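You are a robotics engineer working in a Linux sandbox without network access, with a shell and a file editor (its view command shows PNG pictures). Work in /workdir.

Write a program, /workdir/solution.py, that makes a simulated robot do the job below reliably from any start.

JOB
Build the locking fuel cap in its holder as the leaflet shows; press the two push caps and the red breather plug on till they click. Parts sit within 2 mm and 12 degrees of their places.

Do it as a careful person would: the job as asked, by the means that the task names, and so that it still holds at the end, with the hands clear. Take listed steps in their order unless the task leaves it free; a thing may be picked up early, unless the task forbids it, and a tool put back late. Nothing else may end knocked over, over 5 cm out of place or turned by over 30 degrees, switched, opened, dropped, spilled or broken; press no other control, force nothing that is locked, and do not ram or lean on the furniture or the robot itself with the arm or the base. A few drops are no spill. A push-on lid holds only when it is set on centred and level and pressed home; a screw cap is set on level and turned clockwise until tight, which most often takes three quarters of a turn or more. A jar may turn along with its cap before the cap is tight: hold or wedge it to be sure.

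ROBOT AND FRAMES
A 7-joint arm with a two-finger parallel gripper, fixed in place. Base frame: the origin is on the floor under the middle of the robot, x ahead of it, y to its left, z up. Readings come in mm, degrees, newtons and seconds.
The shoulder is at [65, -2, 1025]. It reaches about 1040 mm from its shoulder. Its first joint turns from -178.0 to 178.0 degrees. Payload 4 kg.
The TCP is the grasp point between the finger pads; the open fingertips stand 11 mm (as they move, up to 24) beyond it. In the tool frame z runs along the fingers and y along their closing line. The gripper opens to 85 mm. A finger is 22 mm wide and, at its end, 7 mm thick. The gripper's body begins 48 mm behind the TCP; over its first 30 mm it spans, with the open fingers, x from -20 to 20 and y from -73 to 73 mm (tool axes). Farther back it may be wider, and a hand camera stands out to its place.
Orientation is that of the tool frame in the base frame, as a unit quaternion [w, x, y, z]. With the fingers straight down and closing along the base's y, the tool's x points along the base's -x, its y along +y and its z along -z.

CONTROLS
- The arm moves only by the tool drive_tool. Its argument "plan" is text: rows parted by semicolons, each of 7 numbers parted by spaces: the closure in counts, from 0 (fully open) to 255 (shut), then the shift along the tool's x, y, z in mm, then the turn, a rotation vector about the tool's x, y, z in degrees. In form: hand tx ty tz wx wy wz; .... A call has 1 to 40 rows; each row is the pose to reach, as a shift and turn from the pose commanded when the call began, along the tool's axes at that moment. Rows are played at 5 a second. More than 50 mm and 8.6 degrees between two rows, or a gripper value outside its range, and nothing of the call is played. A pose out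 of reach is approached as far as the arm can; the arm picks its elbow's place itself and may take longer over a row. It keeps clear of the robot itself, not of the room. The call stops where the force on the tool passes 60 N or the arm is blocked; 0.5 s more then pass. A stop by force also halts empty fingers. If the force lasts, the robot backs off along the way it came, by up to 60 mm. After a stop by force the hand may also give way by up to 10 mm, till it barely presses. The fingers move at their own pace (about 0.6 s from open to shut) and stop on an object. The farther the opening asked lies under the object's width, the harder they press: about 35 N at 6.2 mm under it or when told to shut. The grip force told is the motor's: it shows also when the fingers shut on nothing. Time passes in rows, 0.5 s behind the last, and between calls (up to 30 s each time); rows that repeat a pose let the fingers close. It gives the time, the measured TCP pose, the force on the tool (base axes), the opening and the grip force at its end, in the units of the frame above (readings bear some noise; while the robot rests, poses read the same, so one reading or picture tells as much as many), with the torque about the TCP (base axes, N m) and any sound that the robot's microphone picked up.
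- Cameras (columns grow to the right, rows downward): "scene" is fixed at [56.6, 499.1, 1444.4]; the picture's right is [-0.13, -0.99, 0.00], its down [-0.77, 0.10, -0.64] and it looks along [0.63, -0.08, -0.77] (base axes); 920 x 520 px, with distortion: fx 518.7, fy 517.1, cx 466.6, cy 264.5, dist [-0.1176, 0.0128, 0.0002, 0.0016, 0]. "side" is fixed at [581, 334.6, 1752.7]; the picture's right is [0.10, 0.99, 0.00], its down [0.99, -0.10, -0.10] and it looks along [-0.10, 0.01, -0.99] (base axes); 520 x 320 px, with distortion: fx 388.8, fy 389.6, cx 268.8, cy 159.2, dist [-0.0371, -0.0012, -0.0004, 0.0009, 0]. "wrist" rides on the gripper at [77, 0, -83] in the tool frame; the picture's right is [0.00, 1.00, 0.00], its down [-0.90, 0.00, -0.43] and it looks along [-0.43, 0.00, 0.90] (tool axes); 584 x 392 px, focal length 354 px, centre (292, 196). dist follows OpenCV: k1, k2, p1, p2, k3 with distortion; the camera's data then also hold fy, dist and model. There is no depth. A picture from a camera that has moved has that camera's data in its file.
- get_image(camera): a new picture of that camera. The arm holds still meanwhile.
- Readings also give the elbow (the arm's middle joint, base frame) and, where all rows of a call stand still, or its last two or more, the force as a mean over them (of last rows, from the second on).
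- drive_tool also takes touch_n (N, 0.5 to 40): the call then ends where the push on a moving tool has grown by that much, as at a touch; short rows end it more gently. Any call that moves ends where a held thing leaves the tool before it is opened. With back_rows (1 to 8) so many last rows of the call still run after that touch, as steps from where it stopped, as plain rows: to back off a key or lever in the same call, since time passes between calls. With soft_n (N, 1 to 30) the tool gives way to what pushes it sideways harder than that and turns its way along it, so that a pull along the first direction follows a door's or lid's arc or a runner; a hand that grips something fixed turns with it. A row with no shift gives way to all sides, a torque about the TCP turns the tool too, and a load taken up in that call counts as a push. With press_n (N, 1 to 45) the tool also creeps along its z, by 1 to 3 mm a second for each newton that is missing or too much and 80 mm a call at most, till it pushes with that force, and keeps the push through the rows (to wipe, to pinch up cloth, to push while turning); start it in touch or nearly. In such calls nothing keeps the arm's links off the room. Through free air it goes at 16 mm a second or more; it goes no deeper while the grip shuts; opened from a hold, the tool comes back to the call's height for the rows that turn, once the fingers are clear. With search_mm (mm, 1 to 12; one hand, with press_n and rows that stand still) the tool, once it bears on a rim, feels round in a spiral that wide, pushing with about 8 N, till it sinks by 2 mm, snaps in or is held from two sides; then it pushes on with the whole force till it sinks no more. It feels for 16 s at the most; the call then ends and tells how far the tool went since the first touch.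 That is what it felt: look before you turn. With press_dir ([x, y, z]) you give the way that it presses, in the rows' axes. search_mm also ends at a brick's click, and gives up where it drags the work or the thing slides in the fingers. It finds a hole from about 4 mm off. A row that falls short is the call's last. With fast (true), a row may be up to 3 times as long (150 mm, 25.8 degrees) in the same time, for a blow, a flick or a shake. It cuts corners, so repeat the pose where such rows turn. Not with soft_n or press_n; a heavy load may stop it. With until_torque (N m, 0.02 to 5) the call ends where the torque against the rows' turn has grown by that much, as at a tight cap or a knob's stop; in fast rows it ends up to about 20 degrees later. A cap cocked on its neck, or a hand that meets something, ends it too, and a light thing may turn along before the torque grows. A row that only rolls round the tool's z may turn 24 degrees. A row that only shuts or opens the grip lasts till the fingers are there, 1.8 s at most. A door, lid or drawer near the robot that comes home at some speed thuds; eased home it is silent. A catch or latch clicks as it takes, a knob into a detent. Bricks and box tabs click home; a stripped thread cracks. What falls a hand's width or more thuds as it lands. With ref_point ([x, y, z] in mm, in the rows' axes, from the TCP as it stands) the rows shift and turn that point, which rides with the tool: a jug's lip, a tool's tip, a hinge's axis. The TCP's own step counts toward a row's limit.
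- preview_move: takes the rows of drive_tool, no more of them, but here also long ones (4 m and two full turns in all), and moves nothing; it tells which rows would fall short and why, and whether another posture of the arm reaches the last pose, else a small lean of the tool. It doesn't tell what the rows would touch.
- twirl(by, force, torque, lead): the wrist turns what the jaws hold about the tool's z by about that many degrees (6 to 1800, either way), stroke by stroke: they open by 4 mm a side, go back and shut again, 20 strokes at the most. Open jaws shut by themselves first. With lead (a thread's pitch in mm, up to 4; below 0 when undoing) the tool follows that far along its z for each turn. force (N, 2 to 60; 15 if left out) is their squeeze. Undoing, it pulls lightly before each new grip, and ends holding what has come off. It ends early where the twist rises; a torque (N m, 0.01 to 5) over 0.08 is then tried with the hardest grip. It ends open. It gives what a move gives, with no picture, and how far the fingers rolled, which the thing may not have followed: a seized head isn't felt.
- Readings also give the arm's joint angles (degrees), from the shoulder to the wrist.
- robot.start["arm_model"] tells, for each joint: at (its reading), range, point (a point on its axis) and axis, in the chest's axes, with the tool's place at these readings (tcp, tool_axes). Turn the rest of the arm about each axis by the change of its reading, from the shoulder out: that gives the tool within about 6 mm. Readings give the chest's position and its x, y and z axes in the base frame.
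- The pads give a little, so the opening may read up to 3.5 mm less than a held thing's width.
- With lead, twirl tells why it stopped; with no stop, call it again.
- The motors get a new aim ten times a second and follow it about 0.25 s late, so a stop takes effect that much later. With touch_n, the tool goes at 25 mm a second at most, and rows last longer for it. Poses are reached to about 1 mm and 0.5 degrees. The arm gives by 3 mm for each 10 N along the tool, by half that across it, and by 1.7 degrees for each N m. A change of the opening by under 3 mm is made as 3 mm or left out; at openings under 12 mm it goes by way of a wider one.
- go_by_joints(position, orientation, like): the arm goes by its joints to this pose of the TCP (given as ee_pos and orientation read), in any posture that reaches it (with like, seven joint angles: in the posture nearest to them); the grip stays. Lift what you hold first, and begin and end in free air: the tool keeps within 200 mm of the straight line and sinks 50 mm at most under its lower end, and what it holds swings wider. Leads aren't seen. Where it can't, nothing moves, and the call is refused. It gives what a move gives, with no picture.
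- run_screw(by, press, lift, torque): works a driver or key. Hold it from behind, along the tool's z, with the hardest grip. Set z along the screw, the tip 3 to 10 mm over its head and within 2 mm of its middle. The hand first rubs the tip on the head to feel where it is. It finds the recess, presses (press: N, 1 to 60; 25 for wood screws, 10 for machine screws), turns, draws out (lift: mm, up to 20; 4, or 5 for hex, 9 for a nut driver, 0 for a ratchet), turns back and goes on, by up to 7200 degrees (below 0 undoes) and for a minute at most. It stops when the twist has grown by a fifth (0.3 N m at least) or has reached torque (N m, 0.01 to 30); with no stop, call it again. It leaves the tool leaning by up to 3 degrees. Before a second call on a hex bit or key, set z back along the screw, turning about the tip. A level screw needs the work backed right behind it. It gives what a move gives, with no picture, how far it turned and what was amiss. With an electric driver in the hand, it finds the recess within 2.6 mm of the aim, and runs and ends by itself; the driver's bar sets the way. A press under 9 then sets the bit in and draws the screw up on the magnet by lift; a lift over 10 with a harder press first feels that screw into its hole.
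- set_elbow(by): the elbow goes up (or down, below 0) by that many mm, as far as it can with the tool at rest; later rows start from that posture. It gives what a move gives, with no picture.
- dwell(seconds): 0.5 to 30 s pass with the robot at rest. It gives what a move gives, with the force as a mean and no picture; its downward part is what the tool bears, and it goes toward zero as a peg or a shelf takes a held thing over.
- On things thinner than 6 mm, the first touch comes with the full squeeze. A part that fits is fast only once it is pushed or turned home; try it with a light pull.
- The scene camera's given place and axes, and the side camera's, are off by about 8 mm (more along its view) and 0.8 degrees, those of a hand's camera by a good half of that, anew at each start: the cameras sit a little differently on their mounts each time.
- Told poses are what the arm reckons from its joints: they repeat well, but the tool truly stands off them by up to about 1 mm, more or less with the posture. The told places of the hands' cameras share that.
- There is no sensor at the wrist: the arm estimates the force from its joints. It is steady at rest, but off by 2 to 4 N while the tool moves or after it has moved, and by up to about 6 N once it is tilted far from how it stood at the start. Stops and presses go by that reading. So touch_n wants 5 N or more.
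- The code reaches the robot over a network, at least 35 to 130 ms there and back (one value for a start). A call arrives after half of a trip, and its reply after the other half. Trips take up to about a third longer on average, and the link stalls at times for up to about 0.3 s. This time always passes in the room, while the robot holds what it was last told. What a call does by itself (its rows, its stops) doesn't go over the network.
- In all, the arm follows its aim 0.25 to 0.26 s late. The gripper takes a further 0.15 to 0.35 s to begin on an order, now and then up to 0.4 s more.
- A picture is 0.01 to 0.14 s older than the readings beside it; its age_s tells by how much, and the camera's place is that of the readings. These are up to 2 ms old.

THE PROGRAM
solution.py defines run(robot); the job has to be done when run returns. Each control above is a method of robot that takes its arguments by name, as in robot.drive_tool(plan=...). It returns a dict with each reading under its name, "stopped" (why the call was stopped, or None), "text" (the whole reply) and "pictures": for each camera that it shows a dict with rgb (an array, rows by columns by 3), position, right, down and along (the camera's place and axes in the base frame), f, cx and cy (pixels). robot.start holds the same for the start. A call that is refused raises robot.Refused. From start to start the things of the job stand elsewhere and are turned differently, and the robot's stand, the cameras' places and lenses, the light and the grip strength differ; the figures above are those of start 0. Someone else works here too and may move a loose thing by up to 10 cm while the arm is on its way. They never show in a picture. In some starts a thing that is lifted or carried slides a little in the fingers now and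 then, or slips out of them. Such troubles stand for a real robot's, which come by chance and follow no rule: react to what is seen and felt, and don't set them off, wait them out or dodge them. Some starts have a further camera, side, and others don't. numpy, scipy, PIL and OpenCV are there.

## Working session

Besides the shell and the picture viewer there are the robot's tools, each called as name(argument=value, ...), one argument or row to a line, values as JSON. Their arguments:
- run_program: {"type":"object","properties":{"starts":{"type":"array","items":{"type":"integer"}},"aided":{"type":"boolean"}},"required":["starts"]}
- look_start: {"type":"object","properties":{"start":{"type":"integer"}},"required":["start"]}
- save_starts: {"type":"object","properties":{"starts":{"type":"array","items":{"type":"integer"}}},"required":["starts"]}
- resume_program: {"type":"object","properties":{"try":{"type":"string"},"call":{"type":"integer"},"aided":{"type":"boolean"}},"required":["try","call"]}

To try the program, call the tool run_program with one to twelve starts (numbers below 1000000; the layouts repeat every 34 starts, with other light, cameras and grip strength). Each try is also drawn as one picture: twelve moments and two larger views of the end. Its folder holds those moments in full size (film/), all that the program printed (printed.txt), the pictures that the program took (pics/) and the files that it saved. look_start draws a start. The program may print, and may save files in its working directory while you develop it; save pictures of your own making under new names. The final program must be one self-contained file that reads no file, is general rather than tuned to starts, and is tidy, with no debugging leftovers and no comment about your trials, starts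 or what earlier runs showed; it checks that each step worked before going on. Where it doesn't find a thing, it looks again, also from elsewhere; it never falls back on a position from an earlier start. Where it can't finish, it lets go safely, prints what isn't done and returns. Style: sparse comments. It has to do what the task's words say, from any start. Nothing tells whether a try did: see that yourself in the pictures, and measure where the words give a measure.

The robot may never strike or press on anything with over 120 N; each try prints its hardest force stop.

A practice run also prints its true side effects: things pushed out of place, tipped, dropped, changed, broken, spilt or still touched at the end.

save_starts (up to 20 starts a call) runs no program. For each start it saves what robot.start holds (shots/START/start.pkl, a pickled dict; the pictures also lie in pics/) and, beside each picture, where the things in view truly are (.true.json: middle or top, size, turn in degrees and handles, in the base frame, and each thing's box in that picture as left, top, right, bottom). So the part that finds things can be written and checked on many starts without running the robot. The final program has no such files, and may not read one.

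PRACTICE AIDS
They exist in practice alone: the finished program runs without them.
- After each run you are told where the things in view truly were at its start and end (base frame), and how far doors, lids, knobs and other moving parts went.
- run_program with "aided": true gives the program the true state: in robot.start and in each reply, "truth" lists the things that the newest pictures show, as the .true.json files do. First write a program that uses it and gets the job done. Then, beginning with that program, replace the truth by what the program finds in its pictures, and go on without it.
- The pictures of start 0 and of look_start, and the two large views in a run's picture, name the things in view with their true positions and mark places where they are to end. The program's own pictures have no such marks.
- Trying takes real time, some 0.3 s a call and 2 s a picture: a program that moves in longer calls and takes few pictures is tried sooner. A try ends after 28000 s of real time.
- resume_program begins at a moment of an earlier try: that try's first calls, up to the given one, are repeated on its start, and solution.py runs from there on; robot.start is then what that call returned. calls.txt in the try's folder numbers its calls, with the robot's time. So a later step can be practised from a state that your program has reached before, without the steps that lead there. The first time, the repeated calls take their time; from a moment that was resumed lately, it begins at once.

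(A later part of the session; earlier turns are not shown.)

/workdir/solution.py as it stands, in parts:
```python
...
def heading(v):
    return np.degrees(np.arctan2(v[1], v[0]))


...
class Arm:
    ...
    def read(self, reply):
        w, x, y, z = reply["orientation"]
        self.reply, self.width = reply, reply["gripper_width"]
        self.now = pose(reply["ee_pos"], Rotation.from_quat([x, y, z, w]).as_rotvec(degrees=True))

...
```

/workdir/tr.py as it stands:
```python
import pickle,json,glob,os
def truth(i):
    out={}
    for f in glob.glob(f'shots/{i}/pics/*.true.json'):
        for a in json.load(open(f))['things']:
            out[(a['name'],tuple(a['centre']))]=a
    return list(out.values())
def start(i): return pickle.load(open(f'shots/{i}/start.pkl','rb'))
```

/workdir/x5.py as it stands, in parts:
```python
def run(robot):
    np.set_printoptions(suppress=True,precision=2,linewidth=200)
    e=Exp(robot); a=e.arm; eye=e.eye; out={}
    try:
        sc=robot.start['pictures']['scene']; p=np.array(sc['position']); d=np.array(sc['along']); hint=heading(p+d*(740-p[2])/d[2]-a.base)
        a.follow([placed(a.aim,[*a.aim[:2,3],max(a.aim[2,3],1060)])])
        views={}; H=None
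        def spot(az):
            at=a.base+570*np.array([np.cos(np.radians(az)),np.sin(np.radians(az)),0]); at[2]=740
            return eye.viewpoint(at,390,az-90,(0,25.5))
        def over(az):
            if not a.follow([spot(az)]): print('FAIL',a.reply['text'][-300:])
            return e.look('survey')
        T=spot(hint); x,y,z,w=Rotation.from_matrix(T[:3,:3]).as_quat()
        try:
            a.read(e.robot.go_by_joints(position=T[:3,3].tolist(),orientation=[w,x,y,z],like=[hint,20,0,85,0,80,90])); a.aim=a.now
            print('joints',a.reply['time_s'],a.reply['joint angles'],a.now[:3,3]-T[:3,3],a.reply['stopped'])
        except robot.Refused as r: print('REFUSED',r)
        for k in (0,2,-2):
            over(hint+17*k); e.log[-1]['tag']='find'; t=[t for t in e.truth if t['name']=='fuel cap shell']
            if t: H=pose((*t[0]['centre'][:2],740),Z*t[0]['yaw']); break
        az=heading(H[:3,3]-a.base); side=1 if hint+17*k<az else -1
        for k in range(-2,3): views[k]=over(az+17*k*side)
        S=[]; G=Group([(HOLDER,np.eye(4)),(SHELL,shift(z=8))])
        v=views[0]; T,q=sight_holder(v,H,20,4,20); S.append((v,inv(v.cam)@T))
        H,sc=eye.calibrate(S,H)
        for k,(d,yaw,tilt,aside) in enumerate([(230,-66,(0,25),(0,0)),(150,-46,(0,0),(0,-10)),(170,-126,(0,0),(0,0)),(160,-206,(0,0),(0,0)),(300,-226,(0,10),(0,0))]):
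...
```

run_program(
  starts=[5,2,22],
  aided=true,
)

```text
start 5: the program ran to its end; ended at 34 s after 25 calls; force stops 0; side effects: none; picture: runs/020_start5/film.png
truly, at the start (base frame, mm): fuel cap barrel middle [610.0, 415.0, 755.0], turned -60.0 degrees; seal spring middle [378.0, 463.0, 763.0], turned -27.0 degrees; seal plate middle [463.0, 420.0, 761.0], turned -27.0 degrees; rubber gasket middle [334.0, 378.0, 762.0], turned -27.0 degrees; latch body middle [380.0, 544.0, 749.0], turned -168.0 degrees; drive cam middle [842.0, 108.0, 757.0], turned -173.0 degrees; brass latch middle [727.0, 153.0, 757.0], turned -32.0 degrees; brass latch middle [771.0, 116.0, 757.0], turned -46.0 degrees; latch cover middle [740.0, 212.0, 761.0], turned -30.0 degrees; push cap middle [665.0, 258.0, 745.0], turned 117.0 degrees; push cap middle [563.0, 182.0, 745.0], turned -105.0 degrees; breather plug middle [478.0, 246.0, 746.0], turned -58.0 degrees
truly, at the end (base frame, mm): fuel cap barrel middle [610.0, 415.0, 755.0], turned -60.0 degrees; seal spring middle [378.0, 463.0, 763.0], turned -27.0 degrees; seal plate middle [463.0, 420.0, 761.0], turned -27.0 degrees; rubber gasket middle [334.0, 378.0, 762.0], turned -27.0 degrees; latch body middle [380.0, 544.0, 749.0], turned -168.0 degrees; drive cam middle [842.0, 108.0, 757.0], turned -173.0 degrees; brass latch middle [727.0, 153.0, 757.0], turned -32.0 degrees; brass latch middle [771.0, 116.0, 757.0], turned -46.0 degrees; latch cover middle [740.0, 212.0, 761.0], turned -30.0 degrees; push cap middle [665.0, 258.0, 745.0], turned 117.0 degrees; push cap middle [563.0, 182.0, 745.0], turned -105.0 degrees; breather plug middle [478.0, 246.0, 746.0], turned -58.0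 degrees; fuel cap shell middle [557.0, 288.0, 771.0], turned -45.0 degrees; leaflet middle [769.0, 470.0, 873.0], turned -51.0 degrees; ring board middle [399.0, 399.0, 751.0], turned -27.0 degrees; latch board middle [749.0, 137.0, 751.0], turned -40.0 degrees
joints 6.5 [9.3, 42.1, -1.9, 54.3, -23.0, 90.8, 106.7] [-0.04 -0.02 -0.02] None
cal [557.05 289.03 739.13] 0.9537734878192071 [58.4, 43.4, 50.1, 73.6, -28.1, 68.4, -26.7] -52.39574643794284

start 2: the program ran to its end; ended at 42 s after 25 calls; force stops 0; side effects: none; picture: runs/020_start2/film.png
truly, at the start (base frame, mm): fuel cap barrel middle [471.0, 378.0, 755.0], turned 138.0 degrees; seal spring middle [357.0, 581.0, 763.0], turned -34.0 degrees; seal plate middle [436.0, 527.0, 761.0], turned -34.0 degrees; rubber gasket middle [303.0, 501.0, 762.0], turned -34.0 degrees; latch body middle [427.0, 305.0, 749.0], turned -42.0 degrees; drive cam middle [786.0, 149.0, 745.0], turned 88.0 degrees; brass latch middle [594.0, 116.0, 757.0], turned -47.0 degrees; brass latch middle [627.0, 68.0, 757.0], turned -61.0 degrees; latch cover middle [622.0, 169.0, 761.0], turned -45.0 degrees; push cap middle [455.0, 199.0, 745.0], turned 51.0 degrees; push cap middle [523.0, 221.0, 745.0], turned 32.0 degrees; breather plug middle [597.0, 2.0, 758.0], turned 143.0 degrees; latch board middle [611.0, 94.0, 751.0], turned -55.0 degrees
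truly, at the end (base frame, mm): fuel cap barrel middle [471.0, 378.0, 755.0], turned 138.0 degrees; seal spring middle [357.0, 581.0, 763.0], turned -34.0 degrees; seal plate middle [436.0, 527.0, 761.0], turned -34.0 degrees; rubber gasket middle [303.0, 501.0, 762.0], turned -34.0 degrees; latch body middle [427.0, 305.0, 749.0], turned -42.0 degrees; drive cam middle [786.0, 149.0, 745.0], turned 88.0 degrees; brass latch middle [594.0, 116.0, 757.0], turned -47.0 degrees; brass latch middle [627.0, 68.0, 757.0], turned -61.0 degrees; latch cover middle [622.0, 169.0, 761.0], turned -45.0 degrees; push cap middle [455.0, 199.0, 745.0], turned 51.0 degrees; push cap middle [523.0, 221.0, 745.0], turned 32.0 degrees; breather plug middle [597.0, 2.0, 758.0], turned 143.0 degrees; fuel cap shell middle [522.0, 324.0, 771.0], turned -45.0 degrees; latch board middle [611.0, 94.0, 751.0], turned -55.0 degrees; leaflet middle [700.0, 575.0, 873.0], turned -36.0 degrees; ring board middle [370.0, 514.0, 751.0], turned -34.0 degrees
joints 15.6 [15.8, 42.5, -2.9, 53.2, -22.7, 91.7, 106.3] [ 0.42  0.21 -0.28] None
cal [521.26 323.7  739.59] 0.49741823158304443 [65.8, 42.3, 52.0, 78.5, -29.0, 65.8, -25.0] -52.97045355508354

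start 22: the program crashed; ended at 14 s after 9 calls; force stops 0; side effects: none; picture: runs/020_start22/film.png
truly, at the start (base frame, mm): fuel cap barrel middle [678.0, 251.0, 747.0], turned 128.0 degrees; seal spring middle [196.0, 552.0, 763.0], turned -37.0 degrees; seal plate middle [273.0, 495.0, 761.0], turned -37.0 degrees; rubber gasket middle [139.0, 475.0, 762.0], turned -37.0 degrees; latch body middle [389.0, 444.0, 753.0], turned 151.0 degrees; drive cam middle [590.0, 129.0, 757.0], turned -36.0 degrees; brass latch middle [556.0, 231.0, 757.0], turned -50.0 degrees; brass latch middle [587.0, 181.0, 757.0], turned -64.0 degrees; latch cover middle [587.0, 282.0, 761.0], turned -48.0 degrees; push cap middle [556.0, 428.0, 745.0], turned -87.0 degrees; push cap middle [688.0, 318.0, 745.0], turned 118.0 degrees; breather plug middle [582.0, 60.0, 746.0], turned 59.0 degrees; fuel cap shell middle [451.0, 395.0, 771.0], turned -45.0 degrees; latch board middle [573.0, 208.0, 751.0], turned -58.0 degrees; leaflet middle [620.0, 582.0, 873.0], turned -43.0 degrees; ring board middle [206.0, 485.0, 751.0], turned -37.0 degrees
truly, at the end (base frame, mm): fuel cap barrel middle [678.0, 251.0, 747.0], turned 128.0 degrees; seal spring middle [196.0, 552.0, 763.0], turned -37.0 degrees; seal plate middle [273.0, 495.0, 761.0], turned -37.0 degrees; rubber gasket middle [139.0, 475.0, 762.0], turned -37.0 degrees; latch body middle [389.0, 444.0, 753.0], turned 151.0 degrees; drive cam middle [590.0, 129.0, 757.0], turned -36.0 degrees; brass latch middle [556.0, 231.0, 757.0], turned -50.0 degrees; brass latch middle [587.0, 181.0, 757.0], turned -64.0 degrees; latch cover middle [587.0, 282.0, 761.0], turned -48.0 degrees; push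 cap middle [556.0, 428.0, 745.0], turned -87.0 degrees; push cap middle [688.0, 318.0, 745.0], turned 118.0 degrees; breather plug middle [582.0, 60.0, 746.0], turned 59.0 degrees; ring board middle [206.0, 485.0, 751.0], turned -37.0 degrees
REFUSED it found no way there; nothing moved
FAIL 9, 1255.0]
out of reach, approached as far as the arm can: row 6 (row 6: the arm would meet the robot's body; short by 31.0 mm and 3.0 degrees)
joints allow a turn about the tool's z of: [20.0, -30.0]
chest position: [-0.0, 0.1, 1024.9]
chest axes: [[1.0, 0.0, 0.0], [0.0, 1.0, 0.0], [0.0, 0.0, 1.0]]
Traceback (most recent call last):
  File "solution.py", line 646, in run
    az=heading(H[:3,3]-a.base); side=1 if hint+17*k<az else -1
               ~^^^^^^
TypeError: 'NoneType' object is not subscriptable
```

```bash
cd /workdir && cat runs/020_start22/calls.txt | cut -c1-250; python - <<'E'
from tr import *
import numpy as np
for i in range(34):
    sc=start(i)['pictures']['scene']; p=np.array(sc['position']); d=np.array(sc['along']); q=p+d*(740-p[2])/d[2]
    t=[t for t in truth(i) if t['name']=='fuel cap shell']
    print(i,p.round(),q.round(), t[0]['centre'] if t else None, list(start(i)['pictures']))
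E
```

```text
1 0.1 s get_image
2 1.2 s drive_tool
3 6.1 s drive_tool
4 6.2 s get_image
5 10.3 s drive_tool
6 10.4 s get_image
7 13.5 s drive_tool
8 13.5 s get_image
0 [  57.  499. 1444.] [631. 425. 740.] None ['scene', 'wrist', 'side']
1 [ 227. -493. 1290.] [1609.  970.  740.] [522.0, 395.0, 771.0] ['scene', 'wrist', 'side']
2 [ 226. -492. 1289.] [1032.  642.  740.] None ['scene', 'wrist', 'side']
3 [ 228. -497. 1447.] [1279. -118.  740.] [557.0, 359.0, 771.0] ['scene', 'wrist', 'side']
4 [ 400. -640. 1288.] [433. 687. 740.] [416.0, 359.0, 771.0] ['scene', 'wrist', 'side']
5 [ 226.  497. 1285.] [661. 298. 740.] None ['scene', 'wrist', 'side']
6 [ 396.  496. 1284.] [157. 223. 740.] None ['scene', 'wrist', 'side']
7 [ 228.  500. 1285.] [807. 493. 740.] [593.0, 324.0, 771.0] ['scene', 'wrist', 'side']
8 [ 224. -642. 1447.] [697. 488. 740.] [557.0, 288.0, 771.0] ['scene', 'wrist', 'side']
9 [ 224.  497. 1283.] [439. 329. 740.] [522.0, 465.0, 771.0] ['scene', 'wrist', 'side']
10 [ 225. -644. 1446.] [762.  28. 740.] [557.0, 288.0, 771.0] ['scene', 'wrist', 'side']
11 [  55. -642. 1288.] [646. 362. 740.] [522.0, 324.0, 771.0] ['scene', 'wrist', 'side']
12 [  58.  646. 1286.] [744. 305. 740.] None ['scene', 'wrist', 'side']
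13 [  53.  643. 1285.] [256. 105. 740.] [557.0, 359.0, 771.0] ['scene', 'wrist', 'side']
14 [  58.  502. 1286.] [745. 645. 740.] [498.0, 310.0, 771.0] ['scene', 'wrist', 'side']
15 [  56.  502. 1446.] [517. 682. 740.] [486.0, 359.0, 771.0] ['scene', 'wrist', 'side']
16 [ 404.  495. 1284.] [643. 200. 740.] None ['scene', 'wrist', 'side']
17 [  50.  643. 1285.] [ 75. 165. 740.] [522.0, 395.0, 771.0] ['scene', 'wrist', 'side']
18 [ 228. -496. 1447.] [1336.   73.  740.] [486.0, 288.0, 771.0] ['scene', 'wrist', 'side']
19 [ 223.  644. 1284.] [425. 260. 740.] [522.0, 395.0, 771.0] ['scene', 'wrist', 'side']
20 [  53. -640. 1290.] [ 796. 1912.  740.] [522.0, 253.0, 771.0] ['scene', 'wrist', 'side']
21 [  51. -491. 1287.] [116. 432. 740.] [486.0, 288.0, 771.0] ['scene', 'wrist', 'side']
22 [ 394. -642. 1449.] [-791. 1007.  740.] [451.0, 395.0, 771.0] ['scene', 'wrist', 'side']
23 [  51. -641. 1287.] [142. 227. 740.] [593.0, 253.0, 771.0] ['scene', 'wrist', 'side']
24 [ 404.  646. 1444.] [720. 329. 740.] None ['scene', 'wrist', 'side']
25 [  58.  649. 1286.] [739. 601. 740.] [416.0, 359.0, 771.0] ['scene', 'wrist', 'side']
26 [ 404. -491. 1290.] [1153. 1265.  740.] [522.0, 253.0, 771.0] ['scene', 'wrist', 'side']
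27 [ 223.  496. 1444.] [488. 151. 740.] None ['scene', 'wrist', 'side']
28 [ 221. -640. 1289.] [382. 799. 740.] None ['scene', 'wrist', 'side']
29 [  54.  646. 1444.] [408. 323. 740.] [486.0, 430.0, 771.0] ['scene', 'wrist', 'side']
30 [ 398.  643. 1285.] [273. 183. 740.] [593.0, 324.0, 771.0] ['scene', 'wrist', 'side']
31 [ 228. -643. 1450.] [1997.  898.  740.] [416.0, 430.0, 771.0] ['scene', 'wrist', 'side']
32 [ 399. -640. 1290.] [ 209. 1498.  740.] [593.0, 324.0, 771.0] ['scene', 'wrist', 'side']
33 [ 222.  643. 1445.] [447.  23. 740.] [593.0, 253.0, 771.0] ['scene', 'wrist', 'side']
```

View /workdir/runs/020_start22/film.png

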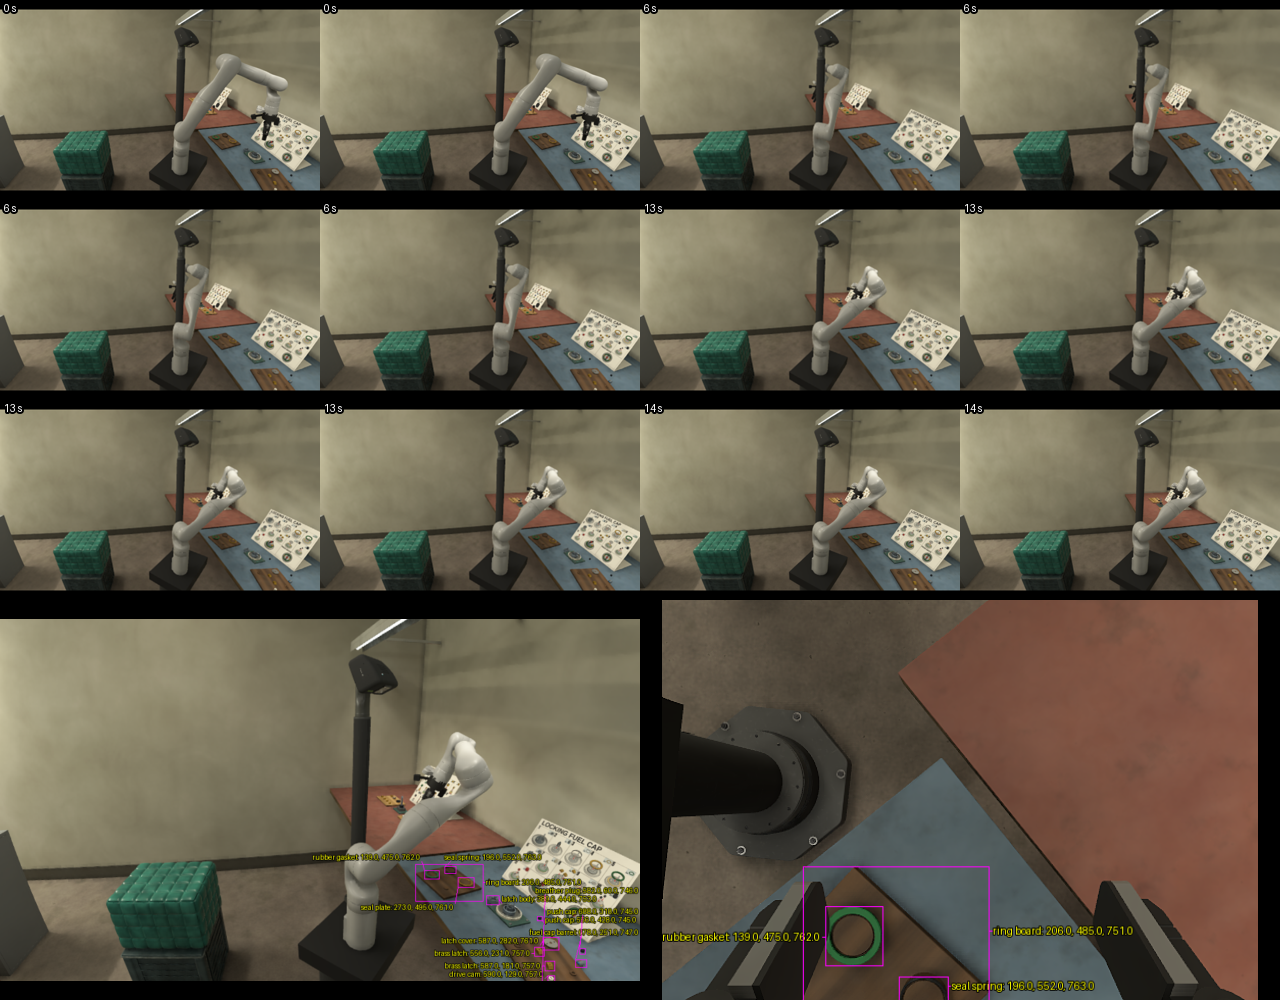

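```bash
cd /workdir && python - <<'E'
s=open('x5.py').read()
s=s.replace("sc=robot.start['pictures']['scene']; p=np.array(sc['position']); d=np.array(sc['along']); hint=heading(p+d*(740-p[2])/d[2]-a.base)","hint=heading(a.now[:3,3]-a.base)")
s=s.replace("for k in (0,2,-2):","for k in ((0,2,4,6) if hint<40 else (0,-2,-4)):")
s=s.replace("if t['name']=='fuel cap shell']","if t['name']=='fuel cap shell' and abs(heading(t['centre']-a.base)-hint-17*k)<18]")
open('x5.py','w').write(s)
E
cat src/*.py xh.py x5.py > solution.py
```

```text
(no output)
```

run_program(
  starts=[22,0,1,3,4,6,7,8,9,10,11,12],
  aided=true,
)

```text
start 22: the program ran to its end; ended at 27 s after 25 calls; force stops 0; side effects: none; picture: runs/021_start22/film.png
truly, at the start (base frame, mm): fuel cap barrel middle [678.0, 251.0, 747.0], turned 128.0 degrees; seal spring middle [196.0, 552.0, 763.0], turned -37.0 degrees; seal plate middle [273.0, 495.0, 761.0], turned -37.0 degrees; rubber gasket middle [139.0, 475.0, 762.0], turned -37.0 degrees; latch body middle [389.0, 444.0, 753.0], turned 151.0 degrees; drive cam middle [590.0, 129.0, 757.0], turned -36.0 degrees; brass latch middle [556.0, 231.0, 757.0], turned -50.0 degrees; brass latch middle [587.0, 181.0, 757.0], turned -64.0 degrees; latch cover middle [587.0, 282.0, 761.0], turned -48.0 degrees; push cap middle [556.0, 428.0, 745.0], turned -87.0 degrees; push cap middle [688.0, 318.0, 745.0], turned 118.0 degrees; breather plug middle [582.0, 60.0, 746.0], turned 59.0 degrees; fuel cap shell middle [451.0, 395.0, 771.0], turned -45.0 degrees; latch board middle [573.0, 208.0, 751.0], turned -58.0 degrees; leaflet middle [620.0, 582.0, 873.0], turned -43.0 degrees; ring board middle [206.0, 485.0, 751.0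], turned -37.0 degrees
truly, at the end (base frame, mm): fuel cap barrel middle [678.0, 251.0, 747.0], turned 128.0 degrees; seal spring middle [196.0, 552.0, 763.0], turned -37.0 degrees; seal plate middle [273.0, 495.0, 761.0], turned -37.0 degrees; rubber gasket middle [139.0, 475.0, 762.0], turned -37.0 degrees; latch body middle [389.0, 444.0, 753.0], turned 151.0 degrees; drive cam middle [590.0, 129.0, 757.0], turned -36.0 degrees; brass latch middle [556.0, 231.0, 757.0], turned -50.0 degrees; brass latch middle [587.0, 181.0, 757.0], turned -64.0 degrees; latch cover middle [587.0, 282.0, 761.0], turned -48.0 degrees; push cap middle [556.0, 428.0, 745.0], turned -87.0 degrees; push cap middle [688.0, 318.0, 745.0], turned 118.0 degrees; breather plug middle [582.0, 60.0, 746.0], turned 59.0 degrees; fuel cap shell middle [451.0, 395.0, 771.0], turned -45.0 degrees; leaflet middle [620.0, 582.0, 873.0], turned -43.0 degrees; latch board middle [573.0, 208.0, 751.0], turned -58.0 degrees; ring board middle [206.0, 485.0, 751.0], turned -37.0 degrees
joints 3.4 [18.5, 41.8, 0.9, 55.1, -24.9, 90.8, 108.0] [ 0.    0.23 -0.16] None
cal [451.09 394.91 739.93] 0.593871458971663 [76.5, 41.3, 53.3, 77.5, -28.4, 68.1, -25.2] -52.6098909539082

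start 0: the program ran to its end; ended at 36 s after 27 calls; force stops 0; side effects: none; picture: runs/021_start0/film.png
truly, at the start (base frame, mm): fuel cap barrel middle [412.0, 339.0, 755.0], turned -75.0 degrees; seal spring middle [364.0, 548.0, 763.0], turned -58.0 degrees; seal plate middle [415.0, 466.0, 761.0], turned -58.0 degrees; rubber gasket middle [282.0, 497.0, 762.0], turned -58.0 degrees; latch body middle [503.0, 573.0, 749.0], turned 21.0 degrees; drive cam middle [602.0, 267.0, 745.0], turned -11.0 degrees; brass latch middle [717.0, 197.0, 757.0], turned -50.0 degrees; brass latch middle [748.0, 148.0, 757.0], turned -64.0 degrees; latch cover middle [748.0, 249.0, 761.0], turned -48.0 degrees; push cap middle [491.0, 318.0, 745.0], turned 162.0 degrees; push cap middle [486.0, 269.0, 745.0], turned 7.0 degrees; breather plug middle [571.0, 458.0, 746.0], turned 97.0 degrees; ring board middle [348.0, 481.0, 751.0], turned -58.0 degrees
truly, at the end (base frame, mm): fuel cap barrel middle [412.0, 339.0, 755.0], turned -75.0 degrees; seal spring middle [364.0, 548.0, 763.0], turned -58.0 degrees; seal plate middle [415.0, 466.0, 761.0], turned -58.0 degrees; rubber gasket middle [282.0, 497.0, 762.0], turned -58.0 degrees; latch body middle [503.0, 573.0, 749.0], turned 21.0 degrees; drive cam middle [602.0, 267.0, 745.0], turned -11.0 degrees; brass latch middle [717.0, 197.0, 757.0], turned -50.0 degrees; brass latch middle [748.0, 148.0, 757.0], turned -64.0 degrees; latch cover middle [748.0, 249.0, 761.0], turned -48.0 degrees; push cap middle [491.0, 318.0, 745.0], turned 162.0 degrees; push cap middle [486.0, 269.0, 745.0], turned 7.0 degrees; breather plug middle [571.0, 458.0, 746.0], turned 97.0 degrees; fuel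 cap shell middle [557.0, 359.0, 771.0], turned -45.0 degrees; latch board middle [733.0, 175.0, 751.0], turned -58.0 degrees; ring board middle [348.0, 481.0, 751.0], turned -58.0 degrees; leaflet middle [692.0, 647.0, 873.0], turned -44.0 degrees
joints 3.9 [54.4, 42.4, -4.0, 54.2, -21.8, 90.5, 106.0] [-0.27  0.27 -0.46] None
cal [557.29 359.   739.95] 0.6406467235474999 [62.0, 49.0, 55.8, 63.3, -34.8, 76.2, -24.9] -50.45370517028774

start 1: the program ran to its end; ended at 28 s after 25 calls; force stops 0; side effects: none; picture: runs/021_start1/film.png
truly, at the start (base frame, mm): fuel cap barrel middle [614.0, 470.0, 755.0], turned 45.0 degrees; seal spring middle [309.0, 576.0, 763.0], turned -65.0 degrees; seal plate middle [349.0, 489.0, 761.0], turned -65.0 degrees; rubber gasket middle [222.0, 536.0, 762.0], turned -65.0 degrees; latch body middle [426.0, 322.0, 749.0], turned -76.0 degrees; drive cam middle [492.0, 504.0, 745.0], turned 15.0 degrees; brass latch middle [632.0, 198.0, 757.0], turned -64.0 degrees; brass latch middle [650.0, 143.0, 757.0], turned -78.0 degrees; latch cover middle [675.0, 240.0, 761.0], turned -62.0 degrees; push cap middle [364.0, 304.0, 745.0], turned -98.0 degrees; push cap middle [670.0, 379.0, 745.0], turned 169.0 degrees; breather plug middle [630.0, 101.0, 758.0], turned 92.0 degrees; fuel cap shell middle [522.0, 395.0, 771.0], turned -45.0 degrees; ring board middle [286.0, 513.0, 751.0], turned -65.0 degrees; latch board middle [642.0, 172.0, 751.0], turned -72.0 degrees
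truly, at the end (base frame, mm): fuel cap barrel middle [614.0, 470.0, 755.0], turned 45.0 degrees; seal spring middle [309.0, 576.0, 763.0], turned -65.0 degrees; seal plate middle [349.0, 489.0, 761.0], turned -65.0 degrees; rubber gasket middle [222.0, 536.0, 762.0], turned -65.0 degrees; latch body middle [426.0, 322.0, 749.0], turned -76.0 degrees; drive cam middle [492.0, 504.0, 745.0], turned 15.0 degrees; brass latch middle [632.0, 198.0, 757.0], turned -64.0 degrees; brass latch middle [650.0, 143.0, 757.0], turned -78.0 degrees; latch cover middle [675.0, 240.0, 761.0], turned -62.0 degrees; push cap middle [364.0, 304.0, 745.0], turned -98.0 degrees; push cap middle [670.0, 379.0, 745.0], turned 169.0 degrees; breather plug middle [630.0, 101.0, 758.0], turned 92.0 degrees; fuel cap shell middle [522.0, 395.0, 771.0], turned -45.0 degrees; leaflet middle [649.0, 636.0, 873.0], turned -44.0 degrees; latch board middle [642.0, 172.0, 751.0], turned -72.0 degrees; ring board middle [286.0, 513.0, 751.0], turned -65.0 degrees
joints 3.7 [22.3, 41.9, -1.7, 54.8, -23.2, 90.6, 107.0] [ 0.06 -0.1  -0.06] None
cal [521.49 394.94 740.95] 0.5591386659274059 [65.4, 48.1, 49.4, 64.6, -30.1, 72.6, -27.7] -51.225842737919095

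start 3: the program ran to its end; ended at 33 s after 27 calls; force stops 0; side effects: none; picture: runs/021_start3/film.png
truly, at the start (base frame, mm): fuel cap barrel middle [771.0, 48.0, 755.0], turned 45.0 degrees; seal spring middle [341.0, 551.0, 763.0], turned -49.0 degrees; seal plate middle [404.0, 478.0, 761.0], turned -49.0 degrees; rubber gasket middle [268.0, 489.0, 762.0], turned -49.0 degrees; latch body middle [552.0, 518.0, 749.0], turned 25.0 degrees; drive cam middle [680.0, 403.0, 745.0], turned 106.0 degrees; brass latch middle [657.0, 234.0, 757.0], turned -33.0 degrees; brass latch middle [700.0, 196.0, 757.0], turned -47.0 degrees; latch cover middle [671.0, 292.0, 761.0], turned -31.0 degrees; push cap middle [731.0, 81.0, 745.0], turned 90.0 degrees; push cap middle [498.0, 202.0, 745.0], turned -165.0 degrees; breather plug middle [842.0, 189.0, 746.0], turned -151.0 degrees; latch board middle [679.0, 217.0, 751.0], turned -41.0 degrees; fuel cap shell middle [557.0, 359.0, 771.0], turned -45.0 degrees
truly, at the end (base frame, mm): fuel cap barrel middle [771.0, 48.0, 755.0], turned 45.0 degrees; seal spring middle [341.0, 551.0, 763.0], turned -49.0 degrees; seal plate middle [404.0, 478.0, 761.0], turned -49.0 degrees; rubber gasket middle [268.0, 489.0, 762.0], turned -49.0 degrees; latch body middle [552.0, 518.0, 749.0], turned 25.0 degrees; drive cam middle [680.0, 403.0, 745.0], turned 106.0 degrees; brass latch middle [657.0, 234.0, 757.0], turned -33.0 degrees; brass latch middle [700.0, 196.0, 757.0], turned -47.0 degrees; latch cover middle [671.0, 292.0, 761.0], turned -31.0 degrees; push cap middle [731.0, 81.0, 745.0], turned 90.0 degrees; push cap middle [498.0, 202.0, 745.0], turned -165.0 degrees; breather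 plug middle [842.0, 189.0, 746.0], turned -151.0 degrees; fuel cap shell middle [557.0, 359.0, 771.0], turned -45.0 degrees; latch board middle [679.0, 217.0, 751.0], turned -41.0 degrees; leaflet middle [752.0, 576.0, 873.0], turned -44.0 degrees; ring board middle [336.0, 483.0, 751.0], turned -49.0 degrees
joints 5.0 [-7.6, 42.1, -0.9, 54.5, -23.8, 90.9, 107.1] [-0.14  0.24 -0.  ] None
cal [558.19 359.46 739.1 ] 0.7694572367170155 [57.1, 46.4, 43.3, 62.6, -24.9, 72.4, -30.5] -50.57435079151958

start 4: the program ran to its end; ended at 29 s after 27 calls; force stops 0; side effects: none; picture: runs/021_start4/film.png
truly, at the start (base frame, mm): fuel cap barrel middle [720.0, 141.0, 755.0], turned 17.0 degrees; seal spring middle [257.0, 538.0, 763.0], turned -53.0 degrees; seal plate middle [315.0, 462.0, 761.0], turned -53.0 degrees; rubber gasket middle [181.0, 480.0, 762.0], turned -53.0 degrees; latch body middle [98.0, 531.0, 749.0], turned -63.0 degrees; drive cam middle [337.0, 262.0, 745.0], turned -73.0 degrees; brass latch middle [533.0, 212.0, 757.0], turned -37.0 degrees; brass latch middle [573.0, 170.0, 757.0], turned -51.0 degrees; latch cover middle [552.0, 269.0, 761.0], turned -35.0 degrees; push cap middle [656.0, 386.0, 745.0], turned 171.0 degrees; push cap middle [414.0, 234.0, 745.0], turned -58.0 degrees; breather plug middle [716.0, 382.0, 746.0], turned 119.0 degrees; ring board middle [248.0, 471.0, 751.0], turned -53.0 degrees; fuel cap shell middle [416.0, 359.0, 771.0], turned -45.0 degrees; leaflet middle [521.0, 607.0, 873.0], turned -49.0 degrees
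truly, at the end (base frame, mm): fuel cap barrel middle [720.0, 141.0, 755.0], turned 17.0 degrees; seal spring middle [257.0, 538.0, 763.0], turned -53.0 degrees; seal plate middle [315.0, 462.0, 761.0], turned -53.0 degrees; rubber gasket middle [181.0, 480.0, 762.0], turned -53.0 degrees; latch body middle [98.0, 531.0, 749.0], turned -63.0 degrees; drive cam middle [337.0, 262.0, 745.0], turned -73.0 degrees; brass latch middle [533.0, 212.0, 757.0], turned -37.0 degrees; brass latch middle [573.0, 170.0, 757.0], turned -51.0 degrees; latch cover middle [552.0, 269.0, 761.0], turned -35.0 degrees; push cap middle [656.0, 386.0, 745.0], turned 171.0 degrees; push cap middle [414.0, 234.0, 745.0], turned -58.0 degrees; breather plug middle [716.0, 382.0, 746.0], turned 119.0 degrees; fuel cap shell middle [416.0, 359.0, 771.0], turned -45.0 degrees; leaflet middle [521.0, 607.0, 873.0], turned -49.0 degrees; latch board middle [554.0, 193.0, 751.0], turned -45.0 degrees; ring board middle [248.0, 471.0, 751.0], turned -53.0 degrees
joints 2.9 [49.9, 42.3, -0.1, 54.2, -24.2, 91.2, 107.6] [ 1.   -0.08 -0.79] None
cal [416.07 359.16 740.18] 0.7312571121354339 [83.0, 39.5, 62.5, 87.6, -32.6, 65.5, -18.3] -52.182769544964955

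start 6: the program ran to its end; ended at 32 s after 27 calls; force stops 0; side effects: none; picture: runs/021_start6/film.png
truly, at the start (base frame, mm): fuel cap barrel middle [673.0, 219.0, 747.0], turned -156.0 degrees; seal spring middle [440.0, 471.0, 763.0], turned -43.0 degrees; seal plate middle [510.0, 405.0, 761.0], turned -43.0 degrees; rubber gasket middle [375.0, 401.0, 762.0], turned -43.0 degrees; latch body middle [310.0, 456.0, 749.0], turned -95.0 degrees; drive cam middle [651.0, 344.0, 745.0], turned -102.0 degrees; brass latch middle [639.0, 76.0, 757.0], turned -35.0 degrees; brass latch middle [681.0, 36.0, 757.0], turned -49.0 degrees; latch cover middle [656.0, 134.0, 761.0], turned -33.0 degrees; push cap middle [496.0, 175.0, 745.0], turned -90.0 degrees; push cap middle [551.0, -18.0, 745.0], turned -40.0 degrees; breather plug middle [811.0, -67.0, 746.0], turned 166.0 degrees; ring board middle [443.0, 403.0, 751.0], turned -43.0 degrees
truly, at the end (base frame, mm): fuel cap barrel middle [673.0, 219.0, 747.0], turned -156.0 degrees; seal spring middle [440.0, 471.0, 763.0], turned -43.0 degrees; seal plate middle [510.0, 405.0, 761.0], turned -43.0 degrees; rubber gasket middle [375.0, 401.0, 762.0], turned -43.0 degrees; latch body middle [310.0, 456.0, 749.0], turned -95.0 degrees; drive cam middle [651.0, 344.0, 745.0], turned -102.0 degrees; brass latch middle [639.0, 76.0, 757.0], turned -35.0 degrees; brass latch middle [681.0, 36.0, 757.0], turned -49.0 degrees; latch cover middle [656.0, 134.0, 761.0], turned -33.0 degrees; push cap middle [496.0, 175.0, 745.0], turned -90.0 degrees; push cap middle [551.0, -18.0, 745.0], turned -40.0 degrees; breather plug middle [811.0, -67.0, 746.0], turned 166.0 degrees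; fuel cap shell middle [593.0, 253.0, 771.0], turned -45.0 degrees; leaflet middle [742.0, 474.0, 873.0], turned -38.0 degrees; latch board middle [660.0, 59.0, 751.0], turned -43.0 degrees; ring board middle [443.0, 403.0, 751.0], turned -43.0 degrees
joints 2.8 [44.6, 42.4, -1.7, 54.0, -23.2, 91.1, 106.9] [ 0.66 -0.18 -0.38] None
cal [592.81 252.36 738.76] 0.4143177251693171 [54.0, 47.5, 56.3, 69.1, -34.5, 72.6, -23.6] -51.316935071915445

start 7: the program ran to its end; ended at 31 s after 25 calls; force stops 0; side effects: none; picture: runs/021_start7/film.png
truly, at the start (base frame, mm): fuel cap barrel middle [675.0, 406.0, 755.0], turned 164.0 degrees; seal spring middle [382.0, 492.0, 763.0], turned -51.0 degrees; seal plate middle [443.0, 418.0, 761.0], turned -51.0 degrees; rubber gasket middle [307.0, 431.0, 762.0], turned -51.0 degrees; latch body middle [534.0, 555.0, 749.0], turned 179.0 degrees; drive cam middle [804.0, -25.0, 745.0], turned 88.0 degrees; brass latch middle [624.0, 126.0, 757.0], turned -28.0 degrees; brass latch middle [671.0, 92.0, 757.0], turned -42.0 degrees; latch cover middle [634.0, 186.0, 761.0], turned -26.0 degrees; push cap middle [549.0, 109.0, 757.0], turned 72.0 degrees; push cap middle [601.0, 428.0, 745.0], turned -80.0 degrees; breather plug middle [678.0, 264.0, 747.0], turned 20.0 degrees; latch board middle [648.0, 111.0, 751.0], turned -36.0 degrees; fuel cap shell middle [593.0, 324.0, 771.0], turned -45.0 degrees; ring board middle [375.0, 424.0, 751.0], turned -51.0 degrees
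truly, at the end (base frame, mm): fuel cap barrel middle [675.0, 406.0, 755.0], turned 164.0 degrees; seal spring middle [382.0, 492.0, 763.0], turned -51.0 degrees; seal plate middle [443.0, 418.0, 761.0], turned -51.0 degrees; rubber gasket middle [307.0, 431.0, 762.0], turned -51.0 degrees; latch body middle [534.0, 555.0, 749.0], turned 179.0 degrees; drive cam middle [804.0, -25.0, 745.0], turned 88.0 degrees; brass latch middle [624.0, 126.0, 757.0], turned -28.0 degrees; brass latch middle [671.0, 92.0, 757.0], turned -42.0 degrees; latch cover middle [634.0, 186.0, 761.0], turned -26.0 degrees; push cap middle [549.0, 109.0, 757.0], turned 72.0 degrees; push cap middle [601.0, 428.0, 745.0], turned -80.0 degrees; breather plug middle [678.0, 264.0, 747.0], turned 20.0 degrees; fuel cap shell middle [593.0, 324.0, 771.0], turned -45.0 degrees; latch board middle [648.0, 111.0, 751.0], turned -36.0 degrees; leaflet middle [863.0, 468.0, 873.0], turned -52.0 degrees; ring board middle [375.0, 424.0, 751.0], turned -51.0 degrees
joints 4.2 [-1.0, 42.1, -2.3, 54.6, -22.8, 90.5, 106.6] [-0.07 -0.02 -0.17] None
cal [592.38 324.04 740.1 ] 0.4942540886833962 [52.4, 47.6, 43.5, 60.6, -25.7, 73.5, -30.9] -50.54154745376219

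start 8: the program ran to its end; ended at 30 s after 25 calls; force stops 0; side effects: none; picture: runs/021_start8/film.png
truly, at the start (base frame, mm): fuel cap barrel middle [654.0, 276.0, 755.0], turned -84.0 degrees; seal spring middle [370.0, 424.0, 763.0], turned -44.0 degrees; seal plate middle [438.0, 357.0, 761.0], turned -44.0 degrees; rubber gasket middle [303.0, 355.0, 762.0], turned -44.0 degrees; latch body middle [648.0, 363.0, 749.0], turned -27.0 degrees; drive cam middle [807.0, 248.0, 745.0], turned -160.0 degrees; brass latch middle [686.0, 114.0, 757.0], turned -43.0 degrees; brass latch middle [722.0, 68.0, 757.0], turned -57.0 degrees; latch cover middle [711.0, 168.0, 761.0], turned -41.0 degrees; push cap middle [632.0, 212.0, 745.0], turned -23.0 degrees; push cap middle [533.0, 0.0, 745.0], turned 127.0 degrees; breather plug middle [524.0, 96.0, 746.0], turned -159.0 degrees; ring board middle [371.0, 356.0, 751.0], turned -44.0 degrees; fuel cap shell middle [557.0, 288.0, 771.0], turned -45.0 degrees
truly, at the end (base frame, mm): fuel cap barrel middle [654.0, 276.0, 755.0], turned -84.0 degrees; seal spring middle [370.0, 424.0, 763.0], turned -44.0 degrees; seal plate middle [438.0, 357.0, 761.0], turned -44.0 degrees; rubber gasket middle [303.0, 355.0, 762.0], turned -44.0 degrees; latch body middle [648.0, 363.0, 749.0], turned -27.0 degrees; drive cam middle [807.0, 248.0, 745.0], turned -160.0 degrees; brass latch middle [686.0, 114.0, 757.0], turned -43.0 degrees; brass latch middle [722.0, 68.0, 757.0], turned -57.0 degrees; latch cover middle [711.0, 168.0, 761.0], turned -41.0 degrees; push cap middle [632.0, 212.0, 745.0], turned -23.0 degrees; push cap middle [533.0, 0.0, 745.0], turned 127.0 degrees;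 breather plug middle [524.0, 96.0, 746.0], turned -159.0 degrees; fuel cap shell middle [557.0, 288.0, 771.0], turned -45.0 degrees; ring board middle [371.0, 356.0, 751.0], turned -44.0 degrees; latch board middle [705.0, 93.0, 751.0], turned -51.0 degrees; leaflet middle [804.0, 472.0, 873.0], turned -54.0 degrees
joints 3.5 [15.6, 42.3, -3.4, 54.1, -22.0, 90.7, 106.4] [ 0.26 -0.22  0.41] None
cal [557.13 289.04 740.11] 0.7593673194346513 [58.3, 43.2, 51.6, 72.7, -28.8, 70.0, -25.5] -51.291038466689656

start 9: the program ran to its end; ended at 27 s after 23 calls; force stops 0; side effects: none; picture: runs/021_start9/film.png
truly, at the start (base frame, mm): fuel cap barrel middle [574.0, 206.0, 755.0], turned -170.0 degrees; seal spring middle [284.0, 597.0, 763.0], turned -14.0 degrees; seal plate middle [377.0, 575.0, 761.0], turned -14.0 degrees; rubber gasket middle [261.0, 504.0, 762.0], turned -14.0 degrees; latch body middle [488.0, 317.0, 749.0], turned 124.0 degrees; drive cam middle [746.0, 170.0, 745.0], turned -144.0 degrees; brass latch middle [639.0, 318.0, 757.0], turned -37.0 degrees; brass latch middle [680.0, 276.0, 757.0], turned -51.0 degrees; latch cover middle [658.0, 375.0, 761.0], turned -35.0 degrees; push cap middle [805.0, 228.0, 745.0], turned 80.0 degrees; push cap middle [669.0, 546.0, 745.0], turned 86.0 degrees; breather plug middle [693.0, 94.0, 746.0], turned 137.0 degrees; ring board middle [319.0, 539.0, 751.0], turned -14.0 degrees; fuel cap shell middle [522.0, 465.0, 771.0], turned -45.0 degrees
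truly, at the end (base frame, mm): fuel cap barrel middle [574.0, 206.0, 755.0], turned -170.0 degrees; seal spring middle [284.0, 597.0, 763.0], turned -14.0 degrees; seal plate middle [377.0, 575.0, 761.0], turned -14.0 degrees; rubber gasket middle [261.0, 504.0, 762.0], turned -14.0 degrees; latch body middle [488.0, 317.0, 749.0], turned 124.0 degrees; drive cam middle [746.0, 170.0, 745.0], turned -144.0 degrees; brass latch middle [639.0, 318.0, 757.0], turned -37.0 degrees; brass latch middle [680.0, 276.0, 757.0], turned -51.0 degrees; latch cover middle [658.0, 375.0, 761.0], turned -35.0 degrees; push cap middle [805.0, 228.0, 745.0], turned 80.0 degrees; push cap middle [669.0, 546.0, 745.0], turned 86.0 degrees; breather plug middle [693.0, 94.0, 746.0], turned 137.0 degrees; fuel cap shell middle [522.0, 465.0, 771.0], turned -45.0 degrees; latch board middle [660.0, 299.0, 751.0], turned -45.0 degrees; leaflet middle [704.0, 699.0, 873.0], turned -42.0 degrees; ring board middle [319.0, 539.0, 751.0], turned -14.0 degrees
joints 3.5 [31.1, 42.1, -2.5, 54.6, -22.9, 90.7, 106.7] [-0.18 -0.34  0.16] None
skip 0 (np.float64(-18.80418151730737), np.float64(114.34084033349154), np.float64(119.09078841899944))
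cal [522.23 466.01 740.71] 0.5582226707996378 [62.0, 51.6, 39.9, 49.7, -24.6, 78.3, -34.0] -49.762337410794714

start 10: the program ran to its end; ended at 28 s after 25 calls; force stops 0; side effects: none; picture: runs/021_start10/film.png
truly, at the start (base frame, mm): fuel cap barrel middle [682.0, 166.0, 767.0], turned -57.0 degrees; seal spring middle [344.0, 471.0, 763.0], turned -34.0 degrees; seal plate middle [423.0, 417.0, 761.0], turned -34.0 degrees; rubber gasket middle [290.0, 392.0, 762.0], turned -34.0 degrees; latch body middle [550.0, 472.0, 749.0], turned 131.0 degrees; drive cam middle [449.0, 285.0, 745.0], turned -14.0 degrees; brass latch middle [698.0, 125.0, 757.0], turned -49.0 degrees; brass latch middle [729.0, 76.0, 757.0], turned -63.0 degrees; latch cover middle [728.0, 177.0, 761.0], turned -47.0 degrees; push cap middle [652.0, 289.0, 745.0], turned -105.0 degrees; push cap middle [634.0, 142.0, 757.0], turned -168.0 degrees; breather plug middle [736.0, 7.0, 758.0], turned 103.0 degrees; fuel cap shell middle [557.0, 288.0, 771.0], turned -45.0 degrees; ring board middle [356.0, 405.0, 751.0], turned -34.0 degrees; latch board middle [715.0, 103.0, 751.0], turned -57.0 degrees; leaflet middle [838.0, 414.0, 873.0], turned -51.0 degrees
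truly, at the end (base frame, mm): fuel cap barrel middle [682.0, 166.0, 767.0], turned -57.0 degrees; seal spring middle [344.0, 471.0, 763.0], turned -34.0 degrees; seal plate middle [423.0, 417.0, 761.0], turned -34.0 degrees; rubber gasket middle [290.0, 392.0, 762.0], turned -34.0 degrees; latch body middle [550.0, 472.0, 749.0], turned 131.0 degrees; drive cam middle [449.0, 285.0, 745.0], turned -14.0 degrees; brass latch middle [698.0, 125.0, 757.0], turned -49.0 degrees; brass latch middle [729.0, 76.0, 757.0], turned -63.0 degrees; latch cover middle [728.0, 177.0, 761.0], turned -47.0 degrees; push cap middle [652.0, 289.0, 745.0], turned -105.0 degrees; push cap middle [634.0, 142.0, 757.0], turned -168.0 degrees; breather plug middle [736.0, 7.0, 758.0], turned 103.0 degrees; fuel cap shell middle [557.0, 288.0, 771.0], turned -45.0 degrees; latch board middle [715.0, 103.0, 751.0], turned -57.0 degrees; leaflet middle [838.0, 414.0, 873.0], turned -51.0 degrees; ring board middle [356.0, 405.0, 751.0], turned -34.0 degrees
joints 3.3 [17.0, 42.2, -2.8, 54.3, -22.5, 90.7, 106.7] [ 0.29 -0.08 -0.59] None
cal [556.92 288.88 739.86] 0.36316010925789804 [58.5, 44.1, 51.8, 73.6, -29.5, 68.9, -25.1] -51.6082793690806

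start 11: the program ran to its end; ended at 26 s after 25 calls; force stops 0; side effects: none; picture: runs/021_start11/film.png
truly, at the start (base frame, mm): fuel cap barrel middle [587.0, 28.0, 755.0], turned 8.0 degrees; seal spring middle [258.0, 506.0, 763.0], turned -22.0 degrees; seal plate middle [347.0, 470.0, 761.0], turned -22.0 degrees; rubber gasket middle [222.0, 417.0, 762.0], turned -22.0 degrees; latch body middle [444.0, 272.0, 749.0], turned -19.0 degrees; drive cam middle [346.0, 266.0, 745.0], turned -36.0 degrees; brass latch middle [650.0, 193.0, 757.0], turned -12.0 degrees; brass latch middle [705.0, 173.0, 757.0], turned -26.0 degrees; latch cover middle [643.0, 252.0, 761.0], turned -10.0 degrees; push cap middle [427.0, 146.0, 745.0], turned 62.0 degrees; push cap middle [420.0, 361.0, 745.0], turned -30.0 degrees; breather plug middle [523.0, 81.0, 746.0], turned 42.0 degrees; ring board middle [285.0, 443.0, 751.0], turned -22.0 degrees; fuel cap shell middle [522.0, 324.0, 771.0], turned -45.0 degrees
truly, at the end (base frame, mm): fuel cap barrel middle [587.0, 28.0, 755.0], turned 8.0 degrees; seal spring middle [258.0, 506.0, 763.0], turned -22.0 degrees; seal plate middle [347.0, 470.0, 761.0], turned -22.0 degrees; rubber gasket middle [222.0, 417.0, 762.0], turned -22.0 degrees; latch body middle [444.0, 272.0, 749.0], turned -19.0 degrees; drive cam middle [346.0, 266.0, 745.0], turned -36.0 degrees; brass latch middle [650.0, 193.0, 757.0], turned -12.0 degrees; brass latch middle [705.0, 173.0, 757.0], turned -26.0 degrees; latch cover middle [643.0, 252.0, 761.0], turned -10.0 degrees; push cap middle [427.0, 146.0, 745.0], turned 62.0 degrees; push cap middle [420.0, 361.0, 745.0], turned -30.0 degrees; breather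 plug middle [523.0, 81.0, 746.0], turned 42.0 degrees; fuel cap shell middle [522.0, 324.0, 771.0], turned -45.0 degrees; latch board middle [677.0, 185.0, 751.0], turned -20.0 degrees; leaflet middle [651.0, 608.0, 873.0], turned -55.0 degrees; ring board middle [285.0, 443.0, 751.0], turned -22.0 degrees
joints 3.5 [34.4, 42.2, -2.6, 54.2, -22.6, 90.8, 106.5] [-0.28 -0.37 -0.21] None
cal [521.91 323.41 739.07] 0.6938916885673833 [65.7, 43.4, 54.6, 75.1, -30.6, 69.5, -24.3] -52.24564221008417

start 12: the program ran to its end; ended at 35 s after 27 calls; force stops 0; side effects: none; picture: runs/021_start12/film.png
truly, at the start (base frame, mm): fuel cap barrel middle [689.0, -64.0, 755.0], turned -104.0 degrees; seal spring middle [399.0, 477.0, 763.0], turned -49.0 degrees; seal plate middle [462.0, 405.0, 761.0], turned -49.0 degrees; rubber gasket middle [326.0, 414.0, 762.0], turned -49.0 degrees; latch body middle [306.0, 295.0, 749.0], turned 156.0 degrees; drive cam middle [606.0, 342.0, 745.0], turned -148.0 degrees; brass latch middle [678.0, 95.0, 757.0], turned -38.0 degrees; brass latch middle [718.0, 53.0, 757.0], turned -52.0 degrees; latch cover middle [698.0, 152.0, 761.0], turned -36.0 degrees; push cap middle [603.0, 184.0, 745.0], turned 12.0 degrees; push cap middle [821.0, 254.0, 745.0], turned 6.0 degrees; breather plug middle [503.0, 149.0, 746.0], turned -120.0 degrees; ring board middle [394.0, 410.0, 751.0], turned -49.0 degrees
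truly, at the end (base frame, mm): fuel cap barrel middle [689.0, -64.0, 755.0], turned -104.0 degrees; seal spring middle [399.0, 477.0, 763.0], turned -49.0 degrees; seal plate middle [462.0, 405.0, 761.0], turned -49.0 degrees; rubber gasket middle [326.0, 414.0, 762.0], turned -49.0 degrees; latch body middle [306.0, 295.0, 749.0], turned 156.0 degrees; drive cam middle [606.0, 342.0, 745.0], turned -148.0 degrees; brass latch middle [678.0, 95.0, 757.0], turned -38.0 degrees; brass latch middle [718.0, 53.0, 757.0], turned -52.0 degrees; latch cover middle [698.0, 152.0, 761.0], turned -36.0 degrees; push cap middle [603.0, 184.0, 745.0], turned 12.0 degrees; push cap middle [821.0, 254.0, 745.0], turned 6.0 degrees; breather plug middle [503.0, 149.0, 746.0], turned -120.0 degrees; fuel cap shell middle [557.0, 288.0, 771.0], turned -45.0 degrees; leaflet middle [659.0, 538.0, 873.0], turned -36.0 degrees; ring board middle [394.0, 410.0, 751.0], turned -49.0 degrees; latch board middle [699.0, 76.0, 751.0], turned -46.0 degrees
joints 3.3 [54.7, 42.0, 1.6, 54.5, -25.1, 91.4, 107.9] [-0.28  0.19  0.22] None
cal [557.47 288.78 739.33] 0.5619984118323355 [62.7, 48.0, 63.4, 73.8, -38.8, 72.8, -19.4] -51.881777529708
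```

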